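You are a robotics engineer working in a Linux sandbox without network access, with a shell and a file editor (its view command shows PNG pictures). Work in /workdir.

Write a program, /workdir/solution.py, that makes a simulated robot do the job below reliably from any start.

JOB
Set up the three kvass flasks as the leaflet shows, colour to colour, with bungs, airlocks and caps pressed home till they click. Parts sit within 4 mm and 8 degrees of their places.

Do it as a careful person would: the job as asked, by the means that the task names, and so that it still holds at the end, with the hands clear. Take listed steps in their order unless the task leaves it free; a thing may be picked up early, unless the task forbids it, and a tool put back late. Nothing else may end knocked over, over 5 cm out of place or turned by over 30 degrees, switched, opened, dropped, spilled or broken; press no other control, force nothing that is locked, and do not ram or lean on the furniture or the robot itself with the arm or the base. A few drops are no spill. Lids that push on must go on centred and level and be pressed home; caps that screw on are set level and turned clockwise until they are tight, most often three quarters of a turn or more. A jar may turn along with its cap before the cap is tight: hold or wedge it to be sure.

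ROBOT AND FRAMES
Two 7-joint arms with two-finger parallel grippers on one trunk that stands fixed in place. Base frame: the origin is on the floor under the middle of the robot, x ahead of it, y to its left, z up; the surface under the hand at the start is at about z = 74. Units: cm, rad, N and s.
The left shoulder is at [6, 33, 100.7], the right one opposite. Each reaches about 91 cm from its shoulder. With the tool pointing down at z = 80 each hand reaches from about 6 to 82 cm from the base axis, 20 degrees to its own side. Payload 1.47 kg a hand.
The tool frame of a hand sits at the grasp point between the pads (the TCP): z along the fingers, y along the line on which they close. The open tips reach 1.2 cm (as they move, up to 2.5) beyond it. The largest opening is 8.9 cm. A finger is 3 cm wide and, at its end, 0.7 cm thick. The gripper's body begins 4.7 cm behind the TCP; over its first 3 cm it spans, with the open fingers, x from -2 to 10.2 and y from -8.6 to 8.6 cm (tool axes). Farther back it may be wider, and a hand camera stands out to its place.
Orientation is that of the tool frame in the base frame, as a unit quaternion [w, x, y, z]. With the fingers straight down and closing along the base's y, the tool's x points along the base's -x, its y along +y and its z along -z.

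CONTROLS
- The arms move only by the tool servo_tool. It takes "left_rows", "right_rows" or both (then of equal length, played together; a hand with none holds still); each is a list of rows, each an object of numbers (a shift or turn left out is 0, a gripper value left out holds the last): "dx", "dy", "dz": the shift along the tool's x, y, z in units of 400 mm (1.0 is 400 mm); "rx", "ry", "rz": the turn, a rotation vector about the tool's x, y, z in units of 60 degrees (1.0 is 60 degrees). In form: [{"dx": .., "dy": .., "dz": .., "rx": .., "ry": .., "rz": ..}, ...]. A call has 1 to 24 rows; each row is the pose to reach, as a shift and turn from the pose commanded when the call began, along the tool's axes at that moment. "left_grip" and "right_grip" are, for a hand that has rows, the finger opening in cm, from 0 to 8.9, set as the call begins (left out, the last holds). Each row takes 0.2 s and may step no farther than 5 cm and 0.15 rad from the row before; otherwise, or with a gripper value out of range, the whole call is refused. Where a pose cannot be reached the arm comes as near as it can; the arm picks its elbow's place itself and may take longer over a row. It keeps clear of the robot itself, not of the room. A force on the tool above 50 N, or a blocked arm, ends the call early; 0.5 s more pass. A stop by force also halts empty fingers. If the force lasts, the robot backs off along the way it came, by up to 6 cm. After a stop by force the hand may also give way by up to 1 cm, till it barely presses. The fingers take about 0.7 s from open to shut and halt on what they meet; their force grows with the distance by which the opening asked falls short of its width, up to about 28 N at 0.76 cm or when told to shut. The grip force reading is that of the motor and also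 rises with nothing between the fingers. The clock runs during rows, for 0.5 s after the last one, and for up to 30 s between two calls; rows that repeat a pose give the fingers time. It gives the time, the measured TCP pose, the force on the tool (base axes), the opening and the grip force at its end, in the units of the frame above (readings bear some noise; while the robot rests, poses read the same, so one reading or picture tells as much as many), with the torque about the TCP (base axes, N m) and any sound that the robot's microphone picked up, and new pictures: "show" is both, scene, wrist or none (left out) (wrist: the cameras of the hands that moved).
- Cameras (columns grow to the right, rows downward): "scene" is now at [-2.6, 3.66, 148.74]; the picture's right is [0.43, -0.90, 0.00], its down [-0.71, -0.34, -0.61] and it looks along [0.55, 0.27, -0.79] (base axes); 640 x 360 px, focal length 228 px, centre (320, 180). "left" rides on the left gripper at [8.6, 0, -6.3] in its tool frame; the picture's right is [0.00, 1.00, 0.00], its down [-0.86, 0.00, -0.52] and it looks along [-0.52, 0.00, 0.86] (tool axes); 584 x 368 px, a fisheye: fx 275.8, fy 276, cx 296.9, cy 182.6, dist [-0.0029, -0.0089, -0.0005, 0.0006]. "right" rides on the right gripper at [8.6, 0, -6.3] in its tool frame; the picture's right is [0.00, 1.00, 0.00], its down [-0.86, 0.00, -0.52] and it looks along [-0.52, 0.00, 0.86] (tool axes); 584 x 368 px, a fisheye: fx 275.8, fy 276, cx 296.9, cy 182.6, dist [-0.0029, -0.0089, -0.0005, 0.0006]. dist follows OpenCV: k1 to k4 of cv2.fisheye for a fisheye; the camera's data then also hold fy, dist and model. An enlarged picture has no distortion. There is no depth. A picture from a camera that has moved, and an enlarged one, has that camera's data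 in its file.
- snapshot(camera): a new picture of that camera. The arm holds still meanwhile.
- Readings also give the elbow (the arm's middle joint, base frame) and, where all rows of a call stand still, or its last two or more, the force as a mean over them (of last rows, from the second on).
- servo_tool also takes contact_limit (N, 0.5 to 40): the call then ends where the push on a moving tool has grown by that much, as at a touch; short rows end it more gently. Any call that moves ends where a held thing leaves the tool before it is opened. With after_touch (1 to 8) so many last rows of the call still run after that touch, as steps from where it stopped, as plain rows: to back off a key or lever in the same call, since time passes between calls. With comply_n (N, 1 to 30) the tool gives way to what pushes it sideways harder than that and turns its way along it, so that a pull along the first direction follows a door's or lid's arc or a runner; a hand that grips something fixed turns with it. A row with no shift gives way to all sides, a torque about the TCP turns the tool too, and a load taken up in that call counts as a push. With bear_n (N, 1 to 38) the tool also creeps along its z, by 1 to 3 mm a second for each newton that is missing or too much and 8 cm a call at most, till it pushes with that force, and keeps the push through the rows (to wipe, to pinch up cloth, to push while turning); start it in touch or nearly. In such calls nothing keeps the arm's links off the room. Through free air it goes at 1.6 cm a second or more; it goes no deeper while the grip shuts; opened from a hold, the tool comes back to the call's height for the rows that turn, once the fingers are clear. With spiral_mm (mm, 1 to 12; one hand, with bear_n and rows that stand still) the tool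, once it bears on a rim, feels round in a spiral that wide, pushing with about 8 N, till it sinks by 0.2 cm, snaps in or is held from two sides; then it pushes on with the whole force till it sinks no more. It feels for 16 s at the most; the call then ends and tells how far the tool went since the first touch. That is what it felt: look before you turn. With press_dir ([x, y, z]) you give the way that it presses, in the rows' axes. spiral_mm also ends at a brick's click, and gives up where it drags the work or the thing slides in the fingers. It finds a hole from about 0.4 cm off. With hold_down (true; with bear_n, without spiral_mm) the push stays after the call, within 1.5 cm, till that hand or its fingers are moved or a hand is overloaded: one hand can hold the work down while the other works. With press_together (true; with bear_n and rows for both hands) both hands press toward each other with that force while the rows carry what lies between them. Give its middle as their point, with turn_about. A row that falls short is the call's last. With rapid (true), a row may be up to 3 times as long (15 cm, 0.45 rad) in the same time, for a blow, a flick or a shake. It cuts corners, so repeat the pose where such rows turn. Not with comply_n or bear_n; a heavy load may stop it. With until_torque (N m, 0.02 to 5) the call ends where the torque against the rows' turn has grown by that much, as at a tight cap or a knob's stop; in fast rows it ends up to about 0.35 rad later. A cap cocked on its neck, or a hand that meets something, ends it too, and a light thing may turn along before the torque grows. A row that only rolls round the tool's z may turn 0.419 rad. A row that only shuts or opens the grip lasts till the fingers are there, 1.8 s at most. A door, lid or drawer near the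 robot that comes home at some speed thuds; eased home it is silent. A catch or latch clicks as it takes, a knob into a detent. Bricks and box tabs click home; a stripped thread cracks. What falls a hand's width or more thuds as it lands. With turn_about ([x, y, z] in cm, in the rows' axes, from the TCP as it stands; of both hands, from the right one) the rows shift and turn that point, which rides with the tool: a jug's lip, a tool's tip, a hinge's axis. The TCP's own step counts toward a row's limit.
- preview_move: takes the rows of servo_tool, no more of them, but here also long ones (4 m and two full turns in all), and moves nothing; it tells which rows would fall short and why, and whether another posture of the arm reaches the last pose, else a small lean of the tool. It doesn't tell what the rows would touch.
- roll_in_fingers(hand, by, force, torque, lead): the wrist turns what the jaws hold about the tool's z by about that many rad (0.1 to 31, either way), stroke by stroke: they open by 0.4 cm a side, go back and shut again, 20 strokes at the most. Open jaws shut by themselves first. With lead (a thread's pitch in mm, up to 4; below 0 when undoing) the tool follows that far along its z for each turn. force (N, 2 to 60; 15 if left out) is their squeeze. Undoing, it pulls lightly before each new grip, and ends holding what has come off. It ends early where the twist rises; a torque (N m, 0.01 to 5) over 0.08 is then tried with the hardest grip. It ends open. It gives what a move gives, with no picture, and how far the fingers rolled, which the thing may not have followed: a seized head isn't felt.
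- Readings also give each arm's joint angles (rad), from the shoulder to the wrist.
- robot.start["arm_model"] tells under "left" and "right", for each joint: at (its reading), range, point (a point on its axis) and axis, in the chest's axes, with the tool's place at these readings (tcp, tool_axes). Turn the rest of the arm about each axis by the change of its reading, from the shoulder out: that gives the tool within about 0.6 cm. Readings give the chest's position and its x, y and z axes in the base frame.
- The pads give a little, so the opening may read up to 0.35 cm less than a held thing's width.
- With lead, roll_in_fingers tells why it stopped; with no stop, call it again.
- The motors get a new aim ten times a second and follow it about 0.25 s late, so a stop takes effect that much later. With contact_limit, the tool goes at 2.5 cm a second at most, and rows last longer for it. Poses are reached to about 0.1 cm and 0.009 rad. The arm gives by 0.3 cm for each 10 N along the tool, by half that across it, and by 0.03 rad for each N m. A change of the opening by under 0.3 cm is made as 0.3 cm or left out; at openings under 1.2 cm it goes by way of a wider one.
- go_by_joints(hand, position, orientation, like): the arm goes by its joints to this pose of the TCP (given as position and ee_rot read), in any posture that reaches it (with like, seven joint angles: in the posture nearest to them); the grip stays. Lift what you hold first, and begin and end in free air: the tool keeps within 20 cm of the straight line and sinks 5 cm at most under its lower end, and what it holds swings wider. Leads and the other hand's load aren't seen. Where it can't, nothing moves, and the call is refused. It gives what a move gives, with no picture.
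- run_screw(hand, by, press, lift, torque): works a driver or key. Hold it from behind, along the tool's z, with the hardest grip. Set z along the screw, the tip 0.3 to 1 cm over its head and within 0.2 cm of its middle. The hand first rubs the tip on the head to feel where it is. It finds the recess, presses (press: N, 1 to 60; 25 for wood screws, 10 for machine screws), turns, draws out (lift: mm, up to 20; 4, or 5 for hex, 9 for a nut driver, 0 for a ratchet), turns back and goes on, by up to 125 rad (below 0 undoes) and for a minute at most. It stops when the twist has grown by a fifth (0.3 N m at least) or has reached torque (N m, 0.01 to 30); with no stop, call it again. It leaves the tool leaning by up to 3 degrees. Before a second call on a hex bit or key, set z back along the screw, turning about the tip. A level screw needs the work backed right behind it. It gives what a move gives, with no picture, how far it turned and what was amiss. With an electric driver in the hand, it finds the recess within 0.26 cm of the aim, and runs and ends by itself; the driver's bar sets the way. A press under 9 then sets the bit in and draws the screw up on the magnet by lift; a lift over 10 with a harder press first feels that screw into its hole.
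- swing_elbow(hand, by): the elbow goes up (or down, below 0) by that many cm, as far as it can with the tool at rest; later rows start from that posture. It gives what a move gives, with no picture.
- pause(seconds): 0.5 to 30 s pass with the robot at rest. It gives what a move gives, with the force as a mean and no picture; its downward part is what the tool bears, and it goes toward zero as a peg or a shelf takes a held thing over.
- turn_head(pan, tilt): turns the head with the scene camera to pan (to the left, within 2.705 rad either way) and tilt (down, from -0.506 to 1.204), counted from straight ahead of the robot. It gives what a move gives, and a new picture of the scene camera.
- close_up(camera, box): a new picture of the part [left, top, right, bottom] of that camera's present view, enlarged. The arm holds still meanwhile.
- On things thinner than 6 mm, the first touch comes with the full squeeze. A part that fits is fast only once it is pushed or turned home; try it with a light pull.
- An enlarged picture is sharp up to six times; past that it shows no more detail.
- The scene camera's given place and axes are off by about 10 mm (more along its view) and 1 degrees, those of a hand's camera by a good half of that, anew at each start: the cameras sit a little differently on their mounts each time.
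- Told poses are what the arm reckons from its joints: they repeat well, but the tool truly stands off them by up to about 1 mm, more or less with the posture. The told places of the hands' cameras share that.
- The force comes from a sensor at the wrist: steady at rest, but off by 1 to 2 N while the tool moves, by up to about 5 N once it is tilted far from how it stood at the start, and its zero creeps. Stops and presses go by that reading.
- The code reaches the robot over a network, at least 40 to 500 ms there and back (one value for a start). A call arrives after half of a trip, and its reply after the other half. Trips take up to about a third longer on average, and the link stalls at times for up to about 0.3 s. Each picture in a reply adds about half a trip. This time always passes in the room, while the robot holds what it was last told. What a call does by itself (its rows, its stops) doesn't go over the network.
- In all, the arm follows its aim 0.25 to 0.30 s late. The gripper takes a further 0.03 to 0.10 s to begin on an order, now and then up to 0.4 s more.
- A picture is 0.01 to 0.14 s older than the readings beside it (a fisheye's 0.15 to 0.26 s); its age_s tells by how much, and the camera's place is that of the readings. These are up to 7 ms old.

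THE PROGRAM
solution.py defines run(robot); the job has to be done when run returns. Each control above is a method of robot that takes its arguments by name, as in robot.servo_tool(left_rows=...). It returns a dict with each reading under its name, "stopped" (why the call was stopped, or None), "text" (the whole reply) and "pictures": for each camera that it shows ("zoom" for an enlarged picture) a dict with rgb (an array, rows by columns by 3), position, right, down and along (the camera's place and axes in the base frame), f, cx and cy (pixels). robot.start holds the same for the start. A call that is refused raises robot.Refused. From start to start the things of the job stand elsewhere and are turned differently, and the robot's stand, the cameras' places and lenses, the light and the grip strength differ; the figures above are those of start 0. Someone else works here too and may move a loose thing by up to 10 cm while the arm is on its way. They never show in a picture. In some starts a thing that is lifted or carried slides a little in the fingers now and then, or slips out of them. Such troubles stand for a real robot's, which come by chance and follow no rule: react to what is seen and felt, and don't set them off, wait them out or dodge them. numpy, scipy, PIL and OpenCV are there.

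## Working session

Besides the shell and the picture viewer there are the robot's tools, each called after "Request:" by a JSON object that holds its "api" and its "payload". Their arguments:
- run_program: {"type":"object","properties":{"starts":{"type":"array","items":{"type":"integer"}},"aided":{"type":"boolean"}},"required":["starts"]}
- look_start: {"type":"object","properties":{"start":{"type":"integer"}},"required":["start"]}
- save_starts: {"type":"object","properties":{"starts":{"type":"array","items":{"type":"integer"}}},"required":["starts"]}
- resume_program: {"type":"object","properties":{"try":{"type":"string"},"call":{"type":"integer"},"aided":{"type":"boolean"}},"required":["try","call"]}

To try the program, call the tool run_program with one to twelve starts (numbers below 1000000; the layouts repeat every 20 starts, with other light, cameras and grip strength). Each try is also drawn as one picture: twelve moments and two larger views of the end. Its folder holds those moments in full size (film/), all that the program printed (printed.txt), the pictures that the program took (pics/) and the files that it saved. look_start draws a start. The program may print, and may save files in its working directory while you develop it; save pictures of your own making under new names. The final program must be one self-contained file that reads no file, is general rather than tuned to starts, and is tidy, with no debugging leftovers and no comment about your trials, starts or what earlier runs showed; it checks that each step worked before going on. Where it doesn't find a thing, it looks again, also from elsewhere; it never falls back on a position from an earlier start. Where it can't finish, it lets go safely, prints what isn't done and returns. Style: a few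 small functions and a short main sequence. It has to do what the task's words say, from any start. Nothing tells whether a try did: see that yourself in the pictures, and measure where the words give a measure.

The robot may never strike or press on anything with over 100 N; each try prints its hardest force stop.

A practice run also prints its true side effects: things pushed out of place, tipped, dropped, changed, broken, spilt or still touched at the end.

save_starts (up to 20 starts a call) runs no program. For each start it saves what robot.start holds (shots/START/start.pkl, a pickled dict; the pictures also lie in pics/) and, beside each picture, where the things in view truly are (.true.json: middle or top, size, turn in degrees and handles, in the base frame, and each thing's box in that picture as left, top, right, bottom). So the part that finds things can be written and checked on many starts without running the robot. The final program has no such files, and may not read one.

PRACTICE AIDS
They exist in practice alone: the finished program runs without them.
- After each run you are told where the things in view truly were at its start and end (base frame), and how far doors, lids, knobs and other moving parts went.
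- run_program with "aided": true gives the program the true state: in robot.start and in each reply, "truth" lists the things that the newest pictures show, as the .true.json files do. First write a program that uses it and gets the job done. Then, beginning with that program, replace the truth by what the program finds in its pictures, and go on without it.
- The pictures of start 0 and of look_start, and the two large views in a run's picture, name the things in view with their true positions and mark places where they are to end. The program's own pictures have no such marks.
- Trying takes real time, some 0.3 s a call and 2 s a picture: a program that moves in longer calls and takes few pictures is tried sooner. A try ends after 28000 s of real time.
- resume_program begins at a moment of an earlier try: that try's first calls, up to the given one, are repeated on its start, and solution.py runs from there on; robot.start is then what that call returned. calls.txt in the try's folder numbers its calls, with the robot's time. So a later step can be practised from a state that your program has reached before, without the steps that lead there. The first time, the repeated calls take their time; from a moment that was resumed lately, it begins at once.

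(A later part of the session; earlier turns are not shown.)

View /workdir/dev/m.png

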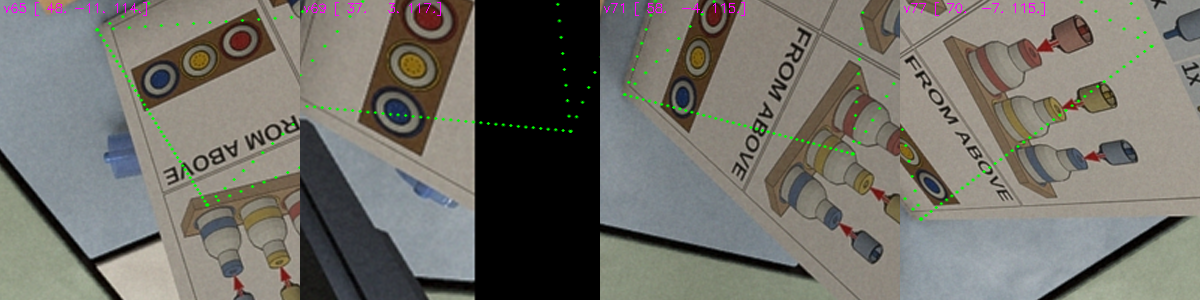

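```bash
cd /workdir && wc -l src/*.py && cat src/a_base.py src/b_things.py src/c_vision.py
```

```text
  207 src/a_base.py
  189 src/b_things.py
  193 src/c_vision.py
   53 src/d_stand.py
   95 src/e_spot.py
  280 src/f_scene.py
  400 src/g_act.py
 1417 total
"""Sets up three kvass flasks: flasks, bungs, airlocks, float bells, dust caps.

Lengths are in cm, angles of the tool in degrees, all in the robot's base frame.
"""
import contextlib
import copy
import itertools
from dataclasses import dataclass, replace

import cv2
import numpy as np
from scipy.optimize import least_squares
from scipy.spatial.transform import Rotation

UP = np.array([0.0, 0.0, 1.0])
COLOURS = ("red", "yellow", "blue")
STEPS = ("flask", "bung", "airlock", "bell", "cap")
CLICKING = ("bung", "airlock", "cap")
TABLE = 74.0


class Trouble(Exception):
    """A step did not work out."""


# ---------------------------------------------------------------- geometry

def unit(v):
    return v / np.maximum(np.linalg.norm(v, axis=-1, keepdims=True), 1e-9)


def apart(a, b):
    """Horizontal distance."""
    return float(np.hypot(a[0] - b[0], a[1] - b[1]))


def heading(degrees):
    return np.array([np.cos(np.radians(degrees)), np.sin(np.radians(degrees)), 0.0])


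def azimuth(v):
    return float(np.degrees(np.arctan2(v[1], v[0])))


def wrap(degrees):
    return (degrees + 180) % 360 - 180


def attitude(yaw, pitch):
    """Tool axes with the jaws closing level; a positive pitch tilts the fingers away from the camera."""
    return Rotation.from_euler("ZY", [yaw, -pitch], degrees=True).as_matrix() * [-1, 1, -1]


@dataclass
class Pose:
    """Place of the grasp point and attitude of the tool; yaw counts on past a half turn."""
    p: np.ndarray
    yaw: float
    pitch: float

    @property
    def R(self):
        return attitude(self.yaw, self.pitch)

    def shifted(self, by):
        return replace(self, p=self.p + by)

    def at_height(self, z):
        return self.shifted(UP * (z - self.p[2]))

    def near(self, other):
        return np.linalg.norm(self.p - other.p) < 0.6 and np.hypot(self.yaw - other.yaw, self.pitch - other.pitch) < 20

    def towards(self, other, shift, turn):
        """Evenly spaced poses up to the other one, no more than a shift and a turn apart."""
        way, yaw, pitch = other.p - self.p, other.yaw - self.yaw, other.pitch - self.pitch
        n = int(max(np.linalg.norm(way) / shift, np.hypot(yaw, pitch) / turn)) + 1
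        return [Pose(self.p + way * t, self.yaw + yaw * t, self.pitch + pitch * t) for t in np.arange(1, n + 1) / n]


# ---------------------------------------------------------------- the arms

CAMERA_PLACE = np.array([8.6, 0.0, -6.3])
CAMERA_AXES = np.array([[0, 1, 0], [-0.8549, 0, -0.5187], [-0.5187, 0, 0.8549]]).T
REST_JOINTS = [-0.35, -0.63, -0.23, 2.14, -0.14, 1.62, -2.63]
OPEN, REACH = 8.9, 63.0


class Arm:
    def __init__(self, robot, name):
        self.robot, self.name = robot, name
        self.side = 1 if name == "left" else -1
        self.shoulder = robot.start["chest position"] + np.array(robot.start["arm_model"][name]["point"][0])
        self.rest = Pose(np.array([28.0, 52.0 * self.side, 112.0]), 60.0 * self.side, 0.0)
        self.lens = robot.start["pictures"][name]
        self.mount, self.table_colour = np.zeros(6), np.log([125.0, 130.0, 134.0])
        self.sounds = ""
        self.note(robot.start)

    def note(self, reply):
        """Takes over the readings of a reply."""
        w, x, y, z = reply[self.name + "_ee_rot"]
        self.p, self.R = np.array(reply[self.name + "_position"], float), Rotation.from_quat([x, y, z, w]).as_matrix()
        self.force, self.gap = np.array(reply[self.name + "_force"], float), reply[self.name + "_finger_gap"]
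        wound = azimuth(self.p - self.shoulder) + self.side * (180 + np.degrees(reply[self.name + "_joint angles"][6]))
        yaw = wound + wrap(azimuth(self.R[:, 1]) - 90 - wound)
        self.pose = Pose(self.p, yaw, float(np.degrees(np.arctan2(self.R[:, 2] @ heading(yaw), -self.R[2, 2]))))
        self.sounds += " ".join(line for line in reply["text"].splitlines() if line.startswith("heard"))
        return reply

    def stretch(self, pose):
        """How far the wrist is from the shoulder in a pose."""
        fingers = pose.R[:, 2]
        arm = pose.p - 24.7 * fingers - self.shoulder
        return float(np.hypot(arm @ fingers, np.linalg.norm(np.cross(arm, fingers)) - 7.6))

    def within_reach(self, pose):
        """The pose, drawn in towards the shoulder as far as is needed."""
        while self.stretch(pose) > REACH and apart(pose.p, self.shoulder) > 30:
            pose = pose.shifted(unit((self.shoulder - pose.p) * [1, 1, 0]) * (self.stretch(pose) - REACH + 0.05))
        return pose

    def winding(self, pose):
        """How far the wrist is turned on from the stop at which the camera faces the shoulder."""
        return self.side * (pose.yaw - azimuth(pose.p - self.shoulder))

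    def wound(self, pose):
        """The same pose with its yaw counted as this wrist gets there."""
        return replace(pose, yaw=pose.yaw - self.side * 360 * np.floor(self.winding(pose) / 360))

    def rows(self, poses):
        steps = [np.r_[(q.p - self.p) @ self.R / 40, Rotation.from_matrix(self.R.T @ q.R).as_rotvec() * 3 / np.pi]
                 for q in poses]
        return [dict(zip(("dx", "dy", "dz", "rx", "ry", "rz"), map(float, step))) for step in steps]

    def servo(self, rows, grip=None, **options):
        if grip is not None:
            options[self.name + "_grip"] = float(np.clip(grip, 0, OPEN))
        try:
            return self.note(self.robot.servo_tool(**{self.name + "_rows": rows}, **options))
        except self.robot.Refused as refusal:
            raise Trouble(f"a move was refused ({refusal})") from refusal

    def move(self, *goals, step=4.0, settle=1, **options):
        """Goes through the goals in straight lines; tells whether it got there without a stop."""
        path = [self.pose]
        for goal in goals:
            path += path[-1].towards(goal, step, 7.0)
        path = path[1:] + path[-1:] * settle
        for first in range(0, len(path), 20):
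            if self.servo(self.rows(path[first:first + 20]), **options)["stopped"]:
                return False
            if np.linalg.norm(self.p - path[first:first + 20][-1].p) > 0.8:
                return False
        return True

    def reaches(self, goals):
        """Whether the arm could go through the goals from where it is."""
        path = [self.pose]
        for goal in goals:
            path += path[-1].towards(goal, 80.0, 45.0)
        try:
            return "every row is in reach" in self.robot.preview_move(**{self.name + "_rows": self.rows(path[1:])})["text"]
        except self.robot.Refused:
            return False

    def set_jaws(self, gap):
        self.servo([{"dx": 0.0}] * 4, grip=gap)

    def bear_down(self, force, **options):
        self.servo([{"dx": 0.0}] * 4, bear_n=force, press_dir=(-UP @ self.R).tolist(), **options)

    def unwind(self):
        """From free air, brings the arm to its resting place with the elbow up and the wrist unwound."""
        x, y, z, w = Rotation.from_matrix(self.rest.R).as_quat()
        self.note(self.robot.go_by_joints(hand=self.name, position=self.rest.p.tolist(),
                                          orientation=[w, x, y, z], like=REST_JOINTS))

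    def come_to_rest(self):
        for _ in range(6):
            before = self.p + self.R @ CAMERA_PLACE
            self.note(self.robot.pause(seconds=0.6))
            if np.linalg.norm(self.p + self.R @ CAMERA_PLACE - before) < 0.04:
                return

    def look(self, point, radius):
        """An enlarged picture of the hand's camera that shows so many cm round a point."""
        self.come_to_rest()
        x, y, z = ((point - self.p) @ self.R - CAMERA_PLACE) @ CAMERA_AXES
        half, z = min(0.85, radius / max(z, 1.0)), max(z, 1.0)
        middle = np.clip([x / z, y / z], [-0.9, min(-0.8 + half / 2, 0)], [0.9, 0.6])
        corners = middle + half * np.array([[-1, -1], [-1, 1], [1, -1], [1, 1]])
        slope = np.maximum(np.linalg.norm(corners, axis=1, keepdims=True), 1e-6)
        u, v = (corners * np.arctan(slope) / slope * self.lens["f"] + [self.lens["cx"], self.lens["cy"]]).T
        height, width = self.lens["rgb"].shape[:2]
        box = np.clip([u[:2].max(), v[::2].max(), u[2:].min(), v[1::2].min()], 0, [width, height] * 2)
        reply = self.robot.close_up(camera=self.name, box=[int(b) for b in box])
        return View(reply["pictures"]["zoom"], self)


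def viewpoint(point, yaw, pitch, height):
    """The pose at that height from which the camera has the point well clear of the fingers."""
    R = attitude(yaw, pitch)
    sight = R @ CAMERA_AXES @ [0, -0.2, 1]
    camera = point - sight * (point[2] - height - (R @ CAMERA_PLACE)[2]) / sight[2]
    return Pose(camera - R @ CAMERA_PLACE, yaw, pitch)


# ---------------------------------------------------------------- the things

@dataclass
class Shape:
    """A body of revolution, as (height, radius) pairs from its foot up."""
    profile: list
    marks: list = ()      # further circles that show on it
    width: float = 0.0    # between the jaws
    station: float = 0.0  # height at which the jaws take it
    depth: float = 0.0    # how far the finger tips reach past that point
    seat: float = 0.0     # height of its foot over the foot of what it sits on
    opaque: list = None   # the profile of what shows through its glass
    soft: bool = False    # the jaws squash it
    smooth: bool = False  # only its outline shows

    @property
    def height(self):
        return self.profile[-1][0]

    @property
    def radius(self):
        return max(r for _, r in self.profile)


STAND_SIZE, RACK_SIZE, LEAFLET_SIZE = (10.4, 28.0, 2.9), (5.0, 19.0, 3.0), (19.4, 41.8, 26.0)
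WELL_PITCH, WELL_DEPTH, IN_RACK, LEAFLET_LEAN = 8.8, 1.6, 0.55, np.radians(30)
SHAPES = {
    "well": Shape([(0, 4.15)]),
    "floor": Shape([(0, 1.95)]),
    "flask": Shape([(0, 3.5), (7.6, 3.5), (8.7, 2.8), (9.7, 1.85), (11.8, 1.85)], [(11.8, 1.68)], 3.7, 10.9, 1.0, -1.6,
                   [(3.6, 3.49), (5.87, 3.49), (6.77, 3.25), (7.5, 3.17)]),
    "foam": Shape([(6.8, 3.25), (7.5, 3.17)]),
    "band": Shape([(3.6, 3.5), (5.9, 3.5)]),
    "bung": Shape([(0, 1.3), (1.2, 1.32), (1.2, 1.9), (2.4, 1.9)], [(2.4, 0.68)], 3.8, 1.8, 0.4, 10.6, soft=True),
    "airlock": Shape([(0.05, 0.35), (0.18, 0.47), (2.27, 0.47), (2.27, 0.8), (3.0, 0.8), (3.0, 1.6), (3.4, 1.8),
                      (7.02, 1.8), (7.02, 0.47), (7.45, 0.47), (7.6, 0.36)], [], 3.6, 4.9, 1.2, 0.2),
    "bell": Shape([(0, 1.06), (2.92, 1.06), (3.22, 0.95), (3.4, 0.72)], [], 2.1, 2.4, 0.6, 4.6, smooth=True),
    "cap": Shape([(0, 2.14), (2.02, 2.14), (2.4, 1.96)], [], 4.3, 1.4, 0.8, 6.3),
}
TOPPLED = replace(SHAPES["flask"], marks=[], width=7.0, station=5.0, opaque=[(0.5, 3.25), (3.6, 3.25), *SHAPES["flask"].opaque])


@dataclass(eq=False)
class Thing:
    kind: str
    colour: str
    foot: np.ndarray
    axis: np.ndarray
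    trust: float = 0.0
    toppled: bool = False  # a flask that is taken by its body

    def __str__(self):
        return f"{self.colour} {self.kind}"

    @property
    def shape(self):
        return TOPPLED if self.toppled else SHAPES[self.kind]

    @property
    def middle(self):
        return self.at(self.shape.height / 2)

    @property
    def upright(self):
        return self.axis[2] > 0.99

    @property
    def lying(self):
        return abs(self.axis[2]) < 0.99

    @property
    def top(self):
        return self.at(self.shape.height)

    def at(self, height):
        return self.foot + self.axis * height

    def moved(self, shift, turn=np.zeros(3)):
        """Shifted, and turned about its middle."""
        axis = Rotation.from_rotvec(turn).apply(self.axis)
        return replace(self, foot=self.middle + shift - axis * self.shape.height / 2, axis=axis)

    def circles(self, pairs, n):
        """Points round it at each (height, radius), and the outward directions."""
        a = unit(np.cross(self.axis, UP if abs(self.axis[2]) < 0.9 else [1, 0, 0]))
        angles = np.linspace(0, 2 * np.pi, n, endpoint=False)[:, None]
        out = np.cos(angles) * a + np.sin(angles) * np.cross(self.axis, a)
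        return np.array([self.at(z) + r * out for z, r in pairs]), out

    def hulls(self):
        """Point sets whose convex hulls make up the body."""
        rings = self.circles(self.shape.profile, 32)[0]
        return [rings[i:i + 2].reshape(-1, 3) for i in range(max(1, len(rings) - 1))]

    def distance(self, points):
        """How far points are from it."""
        offset = points - self.foot
        height = offset @ self.axis
        radius = np.linalg.norm(offset - height[..., None] * self.axis, axis=-1)
        return np.minimum.reduce([outside(radius - max(r0, r1), abs(height - (z0 + z1) / 2) - (z1 - z0) / 2)
                                  for (z0, r0), (z1, r1) in zip(self.shape.profile, self.shape.profile[1:]) if z1 > z0])

    def edges(self, eye):
        """Points on the rims and flanks that show from the eye, each with its edge's direction."""
        points, tangents, profile = [], [], self.shape.opaque or self.shape.profile
        for z, r in [*profile, *self.shape.marks]:
            ring, out = self.circles([(z, r)], int(14 + 22 * min(r, 2.5)))
            points.append(ring[0]), tangents.append(np.cross(self.axis, out))
        side = unit(np.cross(self.axis, eye - self.middle))
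        front = np.cross(side, self.axis)
        for (z0, r0), (z1, r1) in zip(profile, profile[1:]):
            for t in (np.arange(int((z1 - z0) / 0.22)) + 0.5) / max(1, int((z1 - z0) / 0.22)):
                z, r, flare = z0 + t * (z1 - z0), r0 + t * (r1 - r0), (r1 - r0) / (z1 - z0)
                sight = eye - self.at(z)
                cos = (r + flare * (sight @ self.axis)) / max(sight @ front, 1e-6)
                for sign in (-1, 1) if abs(cos) < 0.95 else ():
                    out = cos * front + sign * np.sqrt(1 - cos ** 2) * side
                    points.append([self.at(z) + r * out]), tangents.append([self.axis + flare * out])
        points, tangents = np.vstack(points), np.vstack(tangents)
        along = np.r_[np.geomspace(0.1, 8, 24), -np.geomspace(0.1, 3, 12 * self.shape.smooth)]
        rays = points[:, None] + unit(eye - points)[:, None] * along[:, None] - self.foot
        heights = rays @ self.axis
        radii = np.interp(heights, *np.transpose(profile), left=0, right=0)
        shown = (np.linalg.norm(rays - heights[..., None] * self.axis, axis=2) > radii - 0.02).all(axis=1)
        return points[shown], tangents[shown]


# Straight edges in the outline of an open finger, in the tool frame: from the pad's face outward, from the tip on.
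FINGER_EDGES = [((1.0, 0.06, -0.05), (-1.3, 0.06, -0.05)), ((-1.44, 0.06, -0.4), (-1.44, 0.06, -2.1)),
                ((1.5, 0.3, -0.06), (1.5, 0.65, -0.06)), ((1.5, 0.81, -0.4), (1.5, 0.82, -1.5))]


@dataclass(eq=False)
class Fingers:
    """The hand's own fingers, as a thing that can be fitted to a picture."""
    middle: np.ndarray
    R: np.ndarray
    gap: float
    kind: str = "fingers"
    colour: str = "black"
    trust: float = 0.0

    def moved(self, shift, turn):
        return replace(self, middle=self.middle + shift, R=Rotation.from_rotvec(turn).as_matrix() @ self.R)

    def edges(self, eye):
        lines = np.array([np.linspace(a, b, 12) for a, b in FINGER_EDGES]) + [0, self.gap / 2, finger_tip(self.gap)]
        lines = np.vstack([lines, lines * [1, -1, 1]]) @ self.R.T
        return self.middle + lines.reshape(-1, 3), unit(np.gradient(lines, axis=1)).reshape(-1, 3)


def corners(middle, size):
    return middle + np.array(list(itertools.product((-0.5, 0.5), repeat=3))) * size


@dataclass(eq=False)
class Block:
    """A box that stands on the table; its front may lean back."""
    foot: np.ndarray
    yaw: float
    size: tuple
    lean: float = 0.0

    @property
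    def axes(self):
        return np.array([heading(self.yaw), heading(self.yaw + 90), UP])

    def hulls(self):
        points = corners(UP * self.size[2] / 2, self.size)
        if self.lean:
            points[1::2, 0] = self.size[2] * np.tan(self.lean) - self.size[0] / 2
        return [self.foot + points @ self.axes]

    def distance(self, points):
        x, y, z = np.moveaxis((points - self.foot) @ self.axes.T, -1, 0)
        front = z * np.sin(self.lean) - (x + self.size[0] / 2) * np.cos(self.lean)
        return outside(np.maximum(front, x - self.size[0] / 2), abs(y) - self.size[1] / 2, z - self.size[2])


def outside(*gaps):
    """The distance from a body, given the distances from its faces."""
    return np.sqrt(sum(np.maximum(g, 0) ** 2 for g in gaps)) + np.minimum(np.maximum.reduce(gaps), 0)


def finger_tip(gap):
    """How far the finger tips reach beyond the grasp point."""
    return np.sqrt(5.5 ** 2 - (gap / 2 - 0.9) ** 2) - 3


# ---------------------------------------------------------------- pictures

def ramp(x, low, high):
    return np.clip((x - low) / (high - low), 0, 1)


def paint(size, polygons):
    """A mask of the convex hulls of point sets given in pixels."""
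    mask = np.zeros(size, np.uint8)
    for points in polygons:
        cv2.fillConvexPoly(mask, cv2.convexHull(np.int32(np.clip(points, -9e3, 9e3) * 16)), 1, shift=4)
    return mask


def sample(image, uv):
    flat = np.float32(uv).reshape(-1, uv.shape[-2], 2)
    return cv2.remap(image, flat, None, cv2.INTER_LINEAR).reshape(uv.shape[:-1] + image.shape[2:])


class View:
    """An enlarged picture of a hand's camera."""

    def __init__(self, picture, arm):
        self.arm, self.p, self.R, self.gap = arm, arm.p, arm.R, arm.gap
        self.f, self.centre = picture["f"], np.array([picture["cx"], picture["cy"]])
        self.light = np.log(cv2.GaussianBlur(np.float32(picture["rgb"]), (0, 0), 0.7) + 4)
        self.size, self.squash = self.light.shape[:2], 1.0

    @property
    def eye(self):
        return self.p + self.R @ (CAMERA_PLACE + self.arm.mount[:3])

    @property
    def axes(self):
        return self.R @ CAMERA_AXES @ Rotation.from_rotvec(self.arm.mount[3:]).as_matrix()

    def from_eye(self, points):
        return (points - self.eye) @ self.axes

    def project(self, points):
        seen = self.from_eye(points)
        return self.centre + self.f * seen[..., :2] * [self.squash, 1] / np.maximum(seen[..., 2:], 0.5)

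    def tint(self, name):
        """How well each pixel matches a colour, judged against the colour of the table top."""
        red, green, blue = np.moveaxis(self.light - np.float32(self.arm.table_colour), 2, 0)
        a, b, bright = red - green, blue - green, (red + green + blue) / 3
        lit = ramp(np.maximum(red, blue), -1.3, -0.9)
        if name == "red":
            return ramp(a + 0.9 * b, 0.08, 0.24) * ramp(a, 0.1, 0.22) * lit
        if name == "yellow":
            return ramp(-b - 1.5 * a, 0.08, 0.2) * ramp(a, 0.02, 0.08) * ramp(-b, 0.25, 0.45) * lit
        if name == "blue":
            return ramp(b - a, 0.07, 0.19) * lit
        if name == "black":
            return ramp(bright, -0.3, -0.7)
        if name == "white":
            return ramp(a - b + 0.22 * bright, 0.04, 0.12) * ramp(a - b, 0.48, 0.38) * ramp(abs(a + b), 0.24, 0.14) * lit
        a0, b0 = {"foam": (0.18, -0.37), "wood": (0.35, -0.48), "table": (0.01, -0.01)}[name]
        return ramp(np.hypot(a - a0, 0.6 * (b - b0)), 0.13, 0.06) * ramp(bright, -1.0, -0.7)

    def clear_of(self, hulls):
        """A mask of the pixels that show neither the robot's own fingers nor one of the given bodies."""
        tip, fingers = finger_tip(self.gap), []
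        for side in (-1, 1):
            pad = corners([0, side * (self.gap / 2 + 0.6), tip - 2], [3.2, 1.4, 4.3])
            link = corners([0, side * (self.gap / 2 + 2.5), tip - 6], [3.2, 4.5, 3])
            fingers.append(self.p + np.vstack([pad, link]) @ self.R.T)
        return np.float32(1 - paint(self.size, [self.project(h) for h in [*fingers, *hulls]]))


# ---------------------------------------------------------------- fitting a shape to the edges in a picture

def twists(shifts=(), turns=()):
    """The ways in which a fit may move a thing, each as large as it is likely to be."""
    return np.array([np.r_[s, 0, 0, 0] for s in shifts] + [np.r_[0, 0, 0, t] for t in turns])


def level(span):
    return [span * heading(0), span * heading(90)]


def edge_strength(view, uv, normals, reach):
    """How sharply the picture changes along each normal, from -reach to reach pixels."""
    offsets = np.arange(-reach - 1, reach + 2)[None, :, None] * normals[:, None]
    along = normals[:, None, ::-1] * [1, -1]
    light = sum(sample(view.light, uv[:, None] + offsets + k * along) for k in (-2, -1, 0, 1, 2)) / 5
    return np.linalg.norm(light[:, 2:] - light[:, :-2], axis=2), uv[:, None] + offsets[:, 1:-1]


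def best_offset(evidence, slopes, span):
    """The move, within the span, that lays the most points on edges: a random search that narrows down."""
    rng, rows, reach = np.random.default_rng(0), np.arange(len(slopes)), evidence.shape[1] // 2
    tries = rng.uniform(-span, span, (2400, slopes.shape[1]))
    spacing = span * 1.5 / 2400 ** (1 / slopes.shape[1])
    for _ in range(4):
        blur = max(0.7, spacing * np.sqrt((slopes ** 2).sum(axis=1).mean()) / 2)
        smooth = cv2.GaussianBlur(evidence, (2 * int(3 * blur) + 1, 1), blur)
        score = smooth[rows, np.clip(np.rint(tries @ slopes.T).astype(int) + reach, 0, 2 * reach)].mean(axis=1)
        best = tries[np.argsort(-score * (1 - 0.05 * (tries ** 2).mean(axis=1)))[:40]]
        tries = np.vstack([best, np.repeat(best, 30, axis=0) + rng.normal(0, spacing, (1200, slopes.shape[1]))])
        spacing /= 2
    return best[0]


def nearest_offset(strength, slopes):
    """The small move that lays the points exactly on the edges next to them, and the share that then lie on one."""
    rows, reach = np.arange(len(slopes)), strength.shape[1] // 2
    peak = 1 + np.argmax((strength * np.exp(-2 * np.linspace(-1, 1, 2 * reach + 1) ** 2))[:, 1:-1], axis=1)
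    before, on, after = (strength[rows, peak + k] for k in (-1, 0, 1))
    miss = peak - reach + np.clip((before - after) / np.minimum(2 * (before - 2 * on + after), -1e-6), -1, 1)
    sharp, move = ramp(on, 0.02, 0.08) * (on >= 0.9 * np.maximum(before, after)), np.zeros(slopes.shape[1])
    for _ in range(6):
        weight = sharp / (1 + ((miss - slopes @ move) * 4 / reach) ** 2)
        move = np.linalg.solve(slopes.T * weight @ slopes + 10 * np.eye(len(move)), slopes.T * weight @ miss)
    return move, float(np.mean(sharp * (abs(miss - slopes @ move) < reach / 3)))


def fit(view, thing, ways, clear=None):
    """Moves a thing in the given ways till its edges lie on those in the picture; trust tells how many do."""
    tint = np.maximum(view.tint(thing.colour), view.tint("foam") * (thing.kind == "flask"))
    clear = np.ones(view.size, np.float32) if clear is None else clear
    for span in (1.0, 0.2, 0, 0):
        points, tangents = thing.edges(view.eye)
        shown = sample(clear, view.project(points)[None])[0] > 0.99
        if shown.sum() < max(12, 0.3 * len(points)):
            return replace(thing, trust=0.0)
        points, tangents = points[shown], tangents[shown]
        uv = view.project(points)
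        normals = unit(view.project(points + 0.01 * tangents) - uv)[:, ::-1] * [1, -1]
        slopes = np.transpose([100 * ((view.project(points + 0.01 * (w[:3] + np.cross(w[3:], points - thing.middle)))
                                       - uv) * normals).sum(axis=1) for w in ways])
        near = int(np.clip(0.12 * view.f / np.linalg.norm(thing.middle - view.eye), 3, 7))
        strength, places = edge_strength(view, uv, normals, near + int(min(140, span * abs(slopes).sum(axis=1).max())))
        if span:
            own = cv2.dilate(sample(tint, places), np.ones((1, 7)))
            move = best_offset(np.float32(np.tanh(strength / 0.12) * (0.3 + own)), slopes, span)
        else:
            move, thing.trust = nearest_offset(strength, slopes)
        thing = thing.moved(*(move @ ways).reshape(2, 3))
    return thing


# ---------------------------------------------------------------- finding things by colour and outline

GRID_CORNER, GRID_SIZE, GRID_SCALE = np.array([5.0, -65.0]), (780, 600), 6.0


class Plan:
    """A picture laid flat on the level plane at a given height, as seen from above."""

    def __init__(self, view, z, hulls=()):
        self.view, self.z, self.eye = view, z, view.eye
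        cells = np.mgrid[:GRID_SIZE[0], :GRID_SIZE[1]][::-1].transpose(1, 2, 0)
        self.uv = np.float32(view.project(self.place(cells)))
        self.clear = view.clear_of(hulls)
        self.seen = sample(self.clear, self.uv)

    def place(self, cells):
        return np.concatenate([GRID_CORNER + cells / GRID_SCALE, np.full(cells.shape[:-1] + (1,), self.z)], axis=-1)

    def cells(self, points):
        rays = points - self.eye
        return ((self.eye + rays * (self.z - self.eye[2]) / np.minimum(rays[..., 2:], -0.5))[..., :2] - GRID_CORNER) * GRID_SCALE

    def tint(self, name):
        return sample(self.view.tint(name) * self.clear, self.uv)

    def stencil(self, hulls):
        """The outline of a body as a mask with a margin, and the cell of the mask's corner."""
        polygons = [self.cells(h) for h in hulls]
        low, high = np.vstack(polygons).min(axis=0).astype(int) - 6, np.vstack(polygons).max(axis=0).astype(int) + 7
        return np.float32(paint(np.clip(high - low, 1, 400)[::-1], [p - low for p in polygons])), low


def window(image, low, size):
    """A part of an image, which may reach beyond its border."""
    return cv2.warpAffine(image, np.float32([[1, 0, -low[0]], [0, 1, -low[1]]]), (int(size[1]), int(size[0])))


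def match(plan, tint, hulls, reach):
    """Slides a body's outline over a tint: the best shift, the area it explains, and how well it is filled."""
    mask, low = plan.stencil(hulls)
    border = cv2.dilate(mask, np.ones((7, 7))) - mask
    reach = int(reach * GRID_SCALE)
    colour, seen = (window(image, low - reach, np.add(mask.shape, 2 * reach)) for image in (tint, plan.seen))
    gain = cv2.matchTemplate(2 * colour - seen, mask, cv2.TM_CCORR) - 0.5 * cv2.matchTemplate(colour, border, cv2.TM_CCORR)
    u, v = cv2.minMaxLoc(gain)[3]
    colour = colour[v:v + mask.shape[0], u:u + mask.shape[1]]
    filled = (colour * mask).sum() / max(mask.sum(), 1) - 0.5 * (colour * border).sum() / max(border.sum(), 1)
    return np.array([u - reach, v - reach, 0]) / GRID_SCALE, gain[v, u] / GRID_SCALE ** 2, filled
```

```bash
cd /workdir && cat src/d_stand.py src/e_spot.py
```

```text
def spot_wells(view, z):
    """The three coloured rings of the stand, or None."""
    plan, wells = Plan(view, z), {}
    radius = np.hypot(*np.mgrid[-30:31, -30:31]) / GRID_SCALE
    ring, beside = abs(radius - 3.97) < 0.3, abs(abs(radius - 3.97) - 0.8) < 0.2
    for colour in COLOURS:
        likeness = cv2.filter2D(plan.tint(colour), -1, np.float32(ring / ring.sum() - beside / beside.sum()))
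        _, best, _, cell = cv2.minMaxLoc(likeness)
        wells[colour] = fit(view, Thing("well", colour, plan.place(np.array(cell)), UP), twists(level(0.4) + [1.5 * UP]), plan.clear)
        if best < 0.2 or wells[colour].trust < 0.5:
            return None
    gaps = sorted(apart(a.foot, b.foot) for a, b in itertools.combinations(wells.values(), 2))
    return wells if np.allclose(gaps, [8.8, 8.8, 17.6], rtol=0.12) else None


def spot_fingers(view):
    ways, roll = 1.1 * view.axes.T, [0.02 * view.axes[:, 2]]
    tries = [fit(view, Fingers(view.p + ways[2] * far, view.R, view.gap), twists(ways)) for far in (-1, 0, 1)]
    return fit(view, max(tries, key=lambda seen: seen.trust), twists(ways / 4, roll))


def calibrate(arm, views, z):
    """Works out how the camera sits on the hand from several pictures of the stand and the fingers; returns the wells."""
    sightings = []
    for view in views:
        for colour, ring in (spot_wells(view, z) or {}).items():
            floor = fit(view, Thing("floor", colour, ring.foot - WELL_DEPTH * UP, UP), twists(level(0.3) + [UP]))
            sightings += [(view, COLOURS.index(colour), drop, view.project(circle.foot), circle.foot + drop * UP)
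                          for circle, drop in ((ring, 0), (floor, WELL_DEPTH)) if circle.trust > 0.7]
    fingers = [view.from_eye(seen.middle) for view in views if (seen := spot_fingers(view)).trust > 0.8]
    if len({view for view, *_ in sightings}) < 3 or not fingers:
        return None

    def misses(x):
        arm.mount, wells = x[:6], np.c_[x[6:12].reshape(3, 2), [x[12]] * 3]
        pixels = [(view.project(wells[i] - drop * UP) - uv) * 400 / view.f for view, i, drop, uv, _ in sightings]
        pitch = np.sort([apart(a, b) for a, b in itertools.combinations(wells, 2)]) - WELL_PITCH * np.array([1, 1, 2])
        return np.r_[np.ravel(pixels), 10 * pitch, 100 * (views[0].from_eye(views[0].p) - np.median(fingers, axis=0))]

    first = [np.mean([s[4] for s in sightings if s[1] == i], axis=0) for i in range(3)]
    x = least_squares(misses, np.r_[arm.mount, np.ravel([w[:2] for w in first]), z], loss="soft_l1", f_scale=0.5).x
    arm.mount = x[:6]
    calibrate.res = misses(x)
    return {colour: Thing("well", colour, np.r_[x[6 + 2 * i:8 + 2 * i], x[12]], UP) for i, colour in enumerate(COLOURS)}


def learn_table_colour(arm, view, middle):
    """Takes the colour of the table top from round the stand."""
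    spots = middle + np.mgrid[-11:11.1:0.5, -21:21.1:0.5, :1].reshape(3, -1).T
    uv = view.project(spots[(abs(spots - middle)[:, :2] > [7, 16]).any(axis=1)])[None]
    light = sample(view.light, uv)[sample(view.clear_of([]), uv) > 0.99]
    arm.table_colour = np.median(light - light[:, 1:2], axis=0) + np.median(light[:, 1])


def spot_block(evidence, plan, size):
    """The foot and yaw of the rectangle that best covers the evidence, with none round it."""
    found = []
    x, y = np.mgrid[-160:161, -160:161][::-1] / GRID_SCALE
    for yaw in np.arange(-12, 12.1, 1.5):
        c, s, _ = heading(yaw)
        beyond = np.maximum(abs(x * c + y * s) - size[0] / 2, abs(y * c - x * s) - size[1] / 2)
        stencil = np.float32(-np.sign(beyond) * (abs(beyond) < 2))
        _, score, _, cell = cv2.minMaxLoc(cv2.filter2D(evidence, -1, stencil / (stencil > 0).sum()))
        found.append((score, yaw, plan.place(np.array(cell))))
    return max(found, key=lambda f: f[0])


def spot_furniture(views, stand):
    """The leaflet and the wooden rack, as far as they are found."""
    plans = [Plan(view, stand.foot[2]) for view in views]
    table, paper = (np.max([cv2.blur(plan.tint(name), (3, 3)) for plan in plans], axis=0) for name in ("table", "white"))
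    score, yaw, place = spot_block(paper * (1 - table) - table, plans[0], LEAFLET_SIZE)
    found = [Block(place, yaw, LEAFLET_SIZE, LEAFLET_LEAN)] if score > 0.4 else []
    spot_furniture.sc = [score]
    plans = [Plan(view, stand.foot[2] + RACK_SIZE[2], stand.hulls()) for view in views]
    wood = sum(plan.tint("wood") for plan in plans) / np.maximum(sum(plan.seen for plan in plans), 1)
    score, yaw, place = spot_block(wood, plans[0], RACK_SIZE)
    spot_furniture.sc += [score]
    return found + [Block(place - RACK_SIZE[2] * UP, yaw, RACK_SIZE)] * (score > 0.4)


def resting(kind, colour, spot, axis):
    """A thing with its middle over a spot of the table, on which it rests."""
    shape = SHAPES[kind]
    lowest = min(z * axis[2] - r * np.hypot(axis[0], axis[1]) for z, r in shape.profile)
    foot = spot - axis * [1, 1, 0] * shape.height / 2 - lowest * UP
    return Thing(kind, colour, foot, axis, toppled=kind == "flask" and axis[2] < 0.5)


def on_table(thing, span):
    """The ways in which a thing can lie a little differently on the table."""
    if thing.kind == "airlock" and thing.upright:
        return twists(level(span), level(0.05))
    return twists(level(span), [0.2 * UP] * int(thing.lying))


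def spot_colour(plan, colour, guesses):
    """The things that explain the patches of one colour."""
    tint, bare, found = plan.tint(colour), plan.tint("table"), []
    left = np.uint8(cv2.morphologyEx(tint, cv2.MORPH_CLOSE, np.ones((9, 9))) > 0.5)
    for _ in range(12):
        _, radius, _, cell = cv2.minMaxLoc(cv2.distanceTransform(left, cv2.DIST_L2, 3))
        if radius < {"white": 0.6, "foam": 2.0}.get(colour, 0.9) * GRID_SCALE:
            break
        if radius > (2.2 if colour == "white" else 4.5) * GRID_SCALE:
            cv2.floodFill(left, None, cell, 0)
            continue
        sight = plan.place(np.array(cell)) - plan.eye
        placed = [g.moved(plan.eye + sight * (g.middle - plan.eye)[2] / sight[2] - g.middle)
                  for g in guesses(colour, plan.eye + sight)]
        matches = sorted(((*match(plan, tint, guess.hulls(), 2.5), guess) for guess in placed), key=lambda m: m[1])
        rivals = {(guess.kind, round(guess.axis[2])): (guess.moved(shift), gain, filled) for shift, gain, filled, guess in matches
                  if filled > 0.45 and gain > 0.75 * matches[-1][1]}
        cv2.circle(left, cell, int(radius + 3), 0, -1)
        if not rivals:
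            continue
        fits = [(fit(plan.view, guess, on_table(guess, 0.5), plan.clear), gain, filled) for guess, gain, filled in rivals.values()]
        thing, _, filled = max(fits, key=lambda f: f[0].trust * f[1] ** 2)
        mask = paint(GRID_SIZE, [plan.cells(h) for h in thing.hulls()])
        border = cv2.dilate(mask, np.ones((13, 13))) > mask
        thing.trust *= float(filled * ramp(bare[border].sum() / max(plan.seen[border].sum(), 1), 0.05, 0.3))
        if thing.trust > 0.2:
            found.append(thing)
            left[border | (mask > 0)], tint[mask > 0] = 0, 0
    return found


def spot_flasks(view, table, hulls):
    """Flasks are found by their foam; the band tells the colour, where it shows."""
    flasks, clear = [], view.clear_of([])
    for foam in spot_colour(Plan(view, table + 7.2, hulls), "foam", lambda *_: [Thing("foam", "foam", table * UP, UP)]):
        band = replace(foam, kind="band")
        points, out = band.circles([(4.3, 3.5), (4.8, 3.5), (5.3, 3.5)], 48)
        points = points[:, (out * unit(view.eye - points[1])).sum(axis=1) > 0.12].reshape(1, -1, 3)
        shares = [sample(view.tint(c) * clear, view.project(points)).mean() if points.size > 40 else 0 for c in COLOURS]
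        flasks.append(replace(foam, kind="flask", colour=COLOURS[np.argmax(shares)] if max(shares) > 0.4 else "foam"))
    return flasks


def spot_toppled(view, table, colour, hulls):
    """A flask that lies on its side is found by its band."""
    plan, flasks = Plan(view, table + 5, hulls), []
    bands = [resting("band", colour, table * UP, heading(a)) for a in range(0, 180, 15)]
    for band in spot_colour(plan, colour, lambda *_: bands):
        either = [Thing("flask", colour, band.at(4.75) - 4.75 * axis, axis, toppled=True) for axis in (band.axis, -band.axis)]
        flasks.append(max((fit(view, flask, on_table(flask, 0.5), plan.clear) for flask in either), key=lambda t: t.trust))
    return [flask for flask in flasks if flask.trust > 0.4]
```

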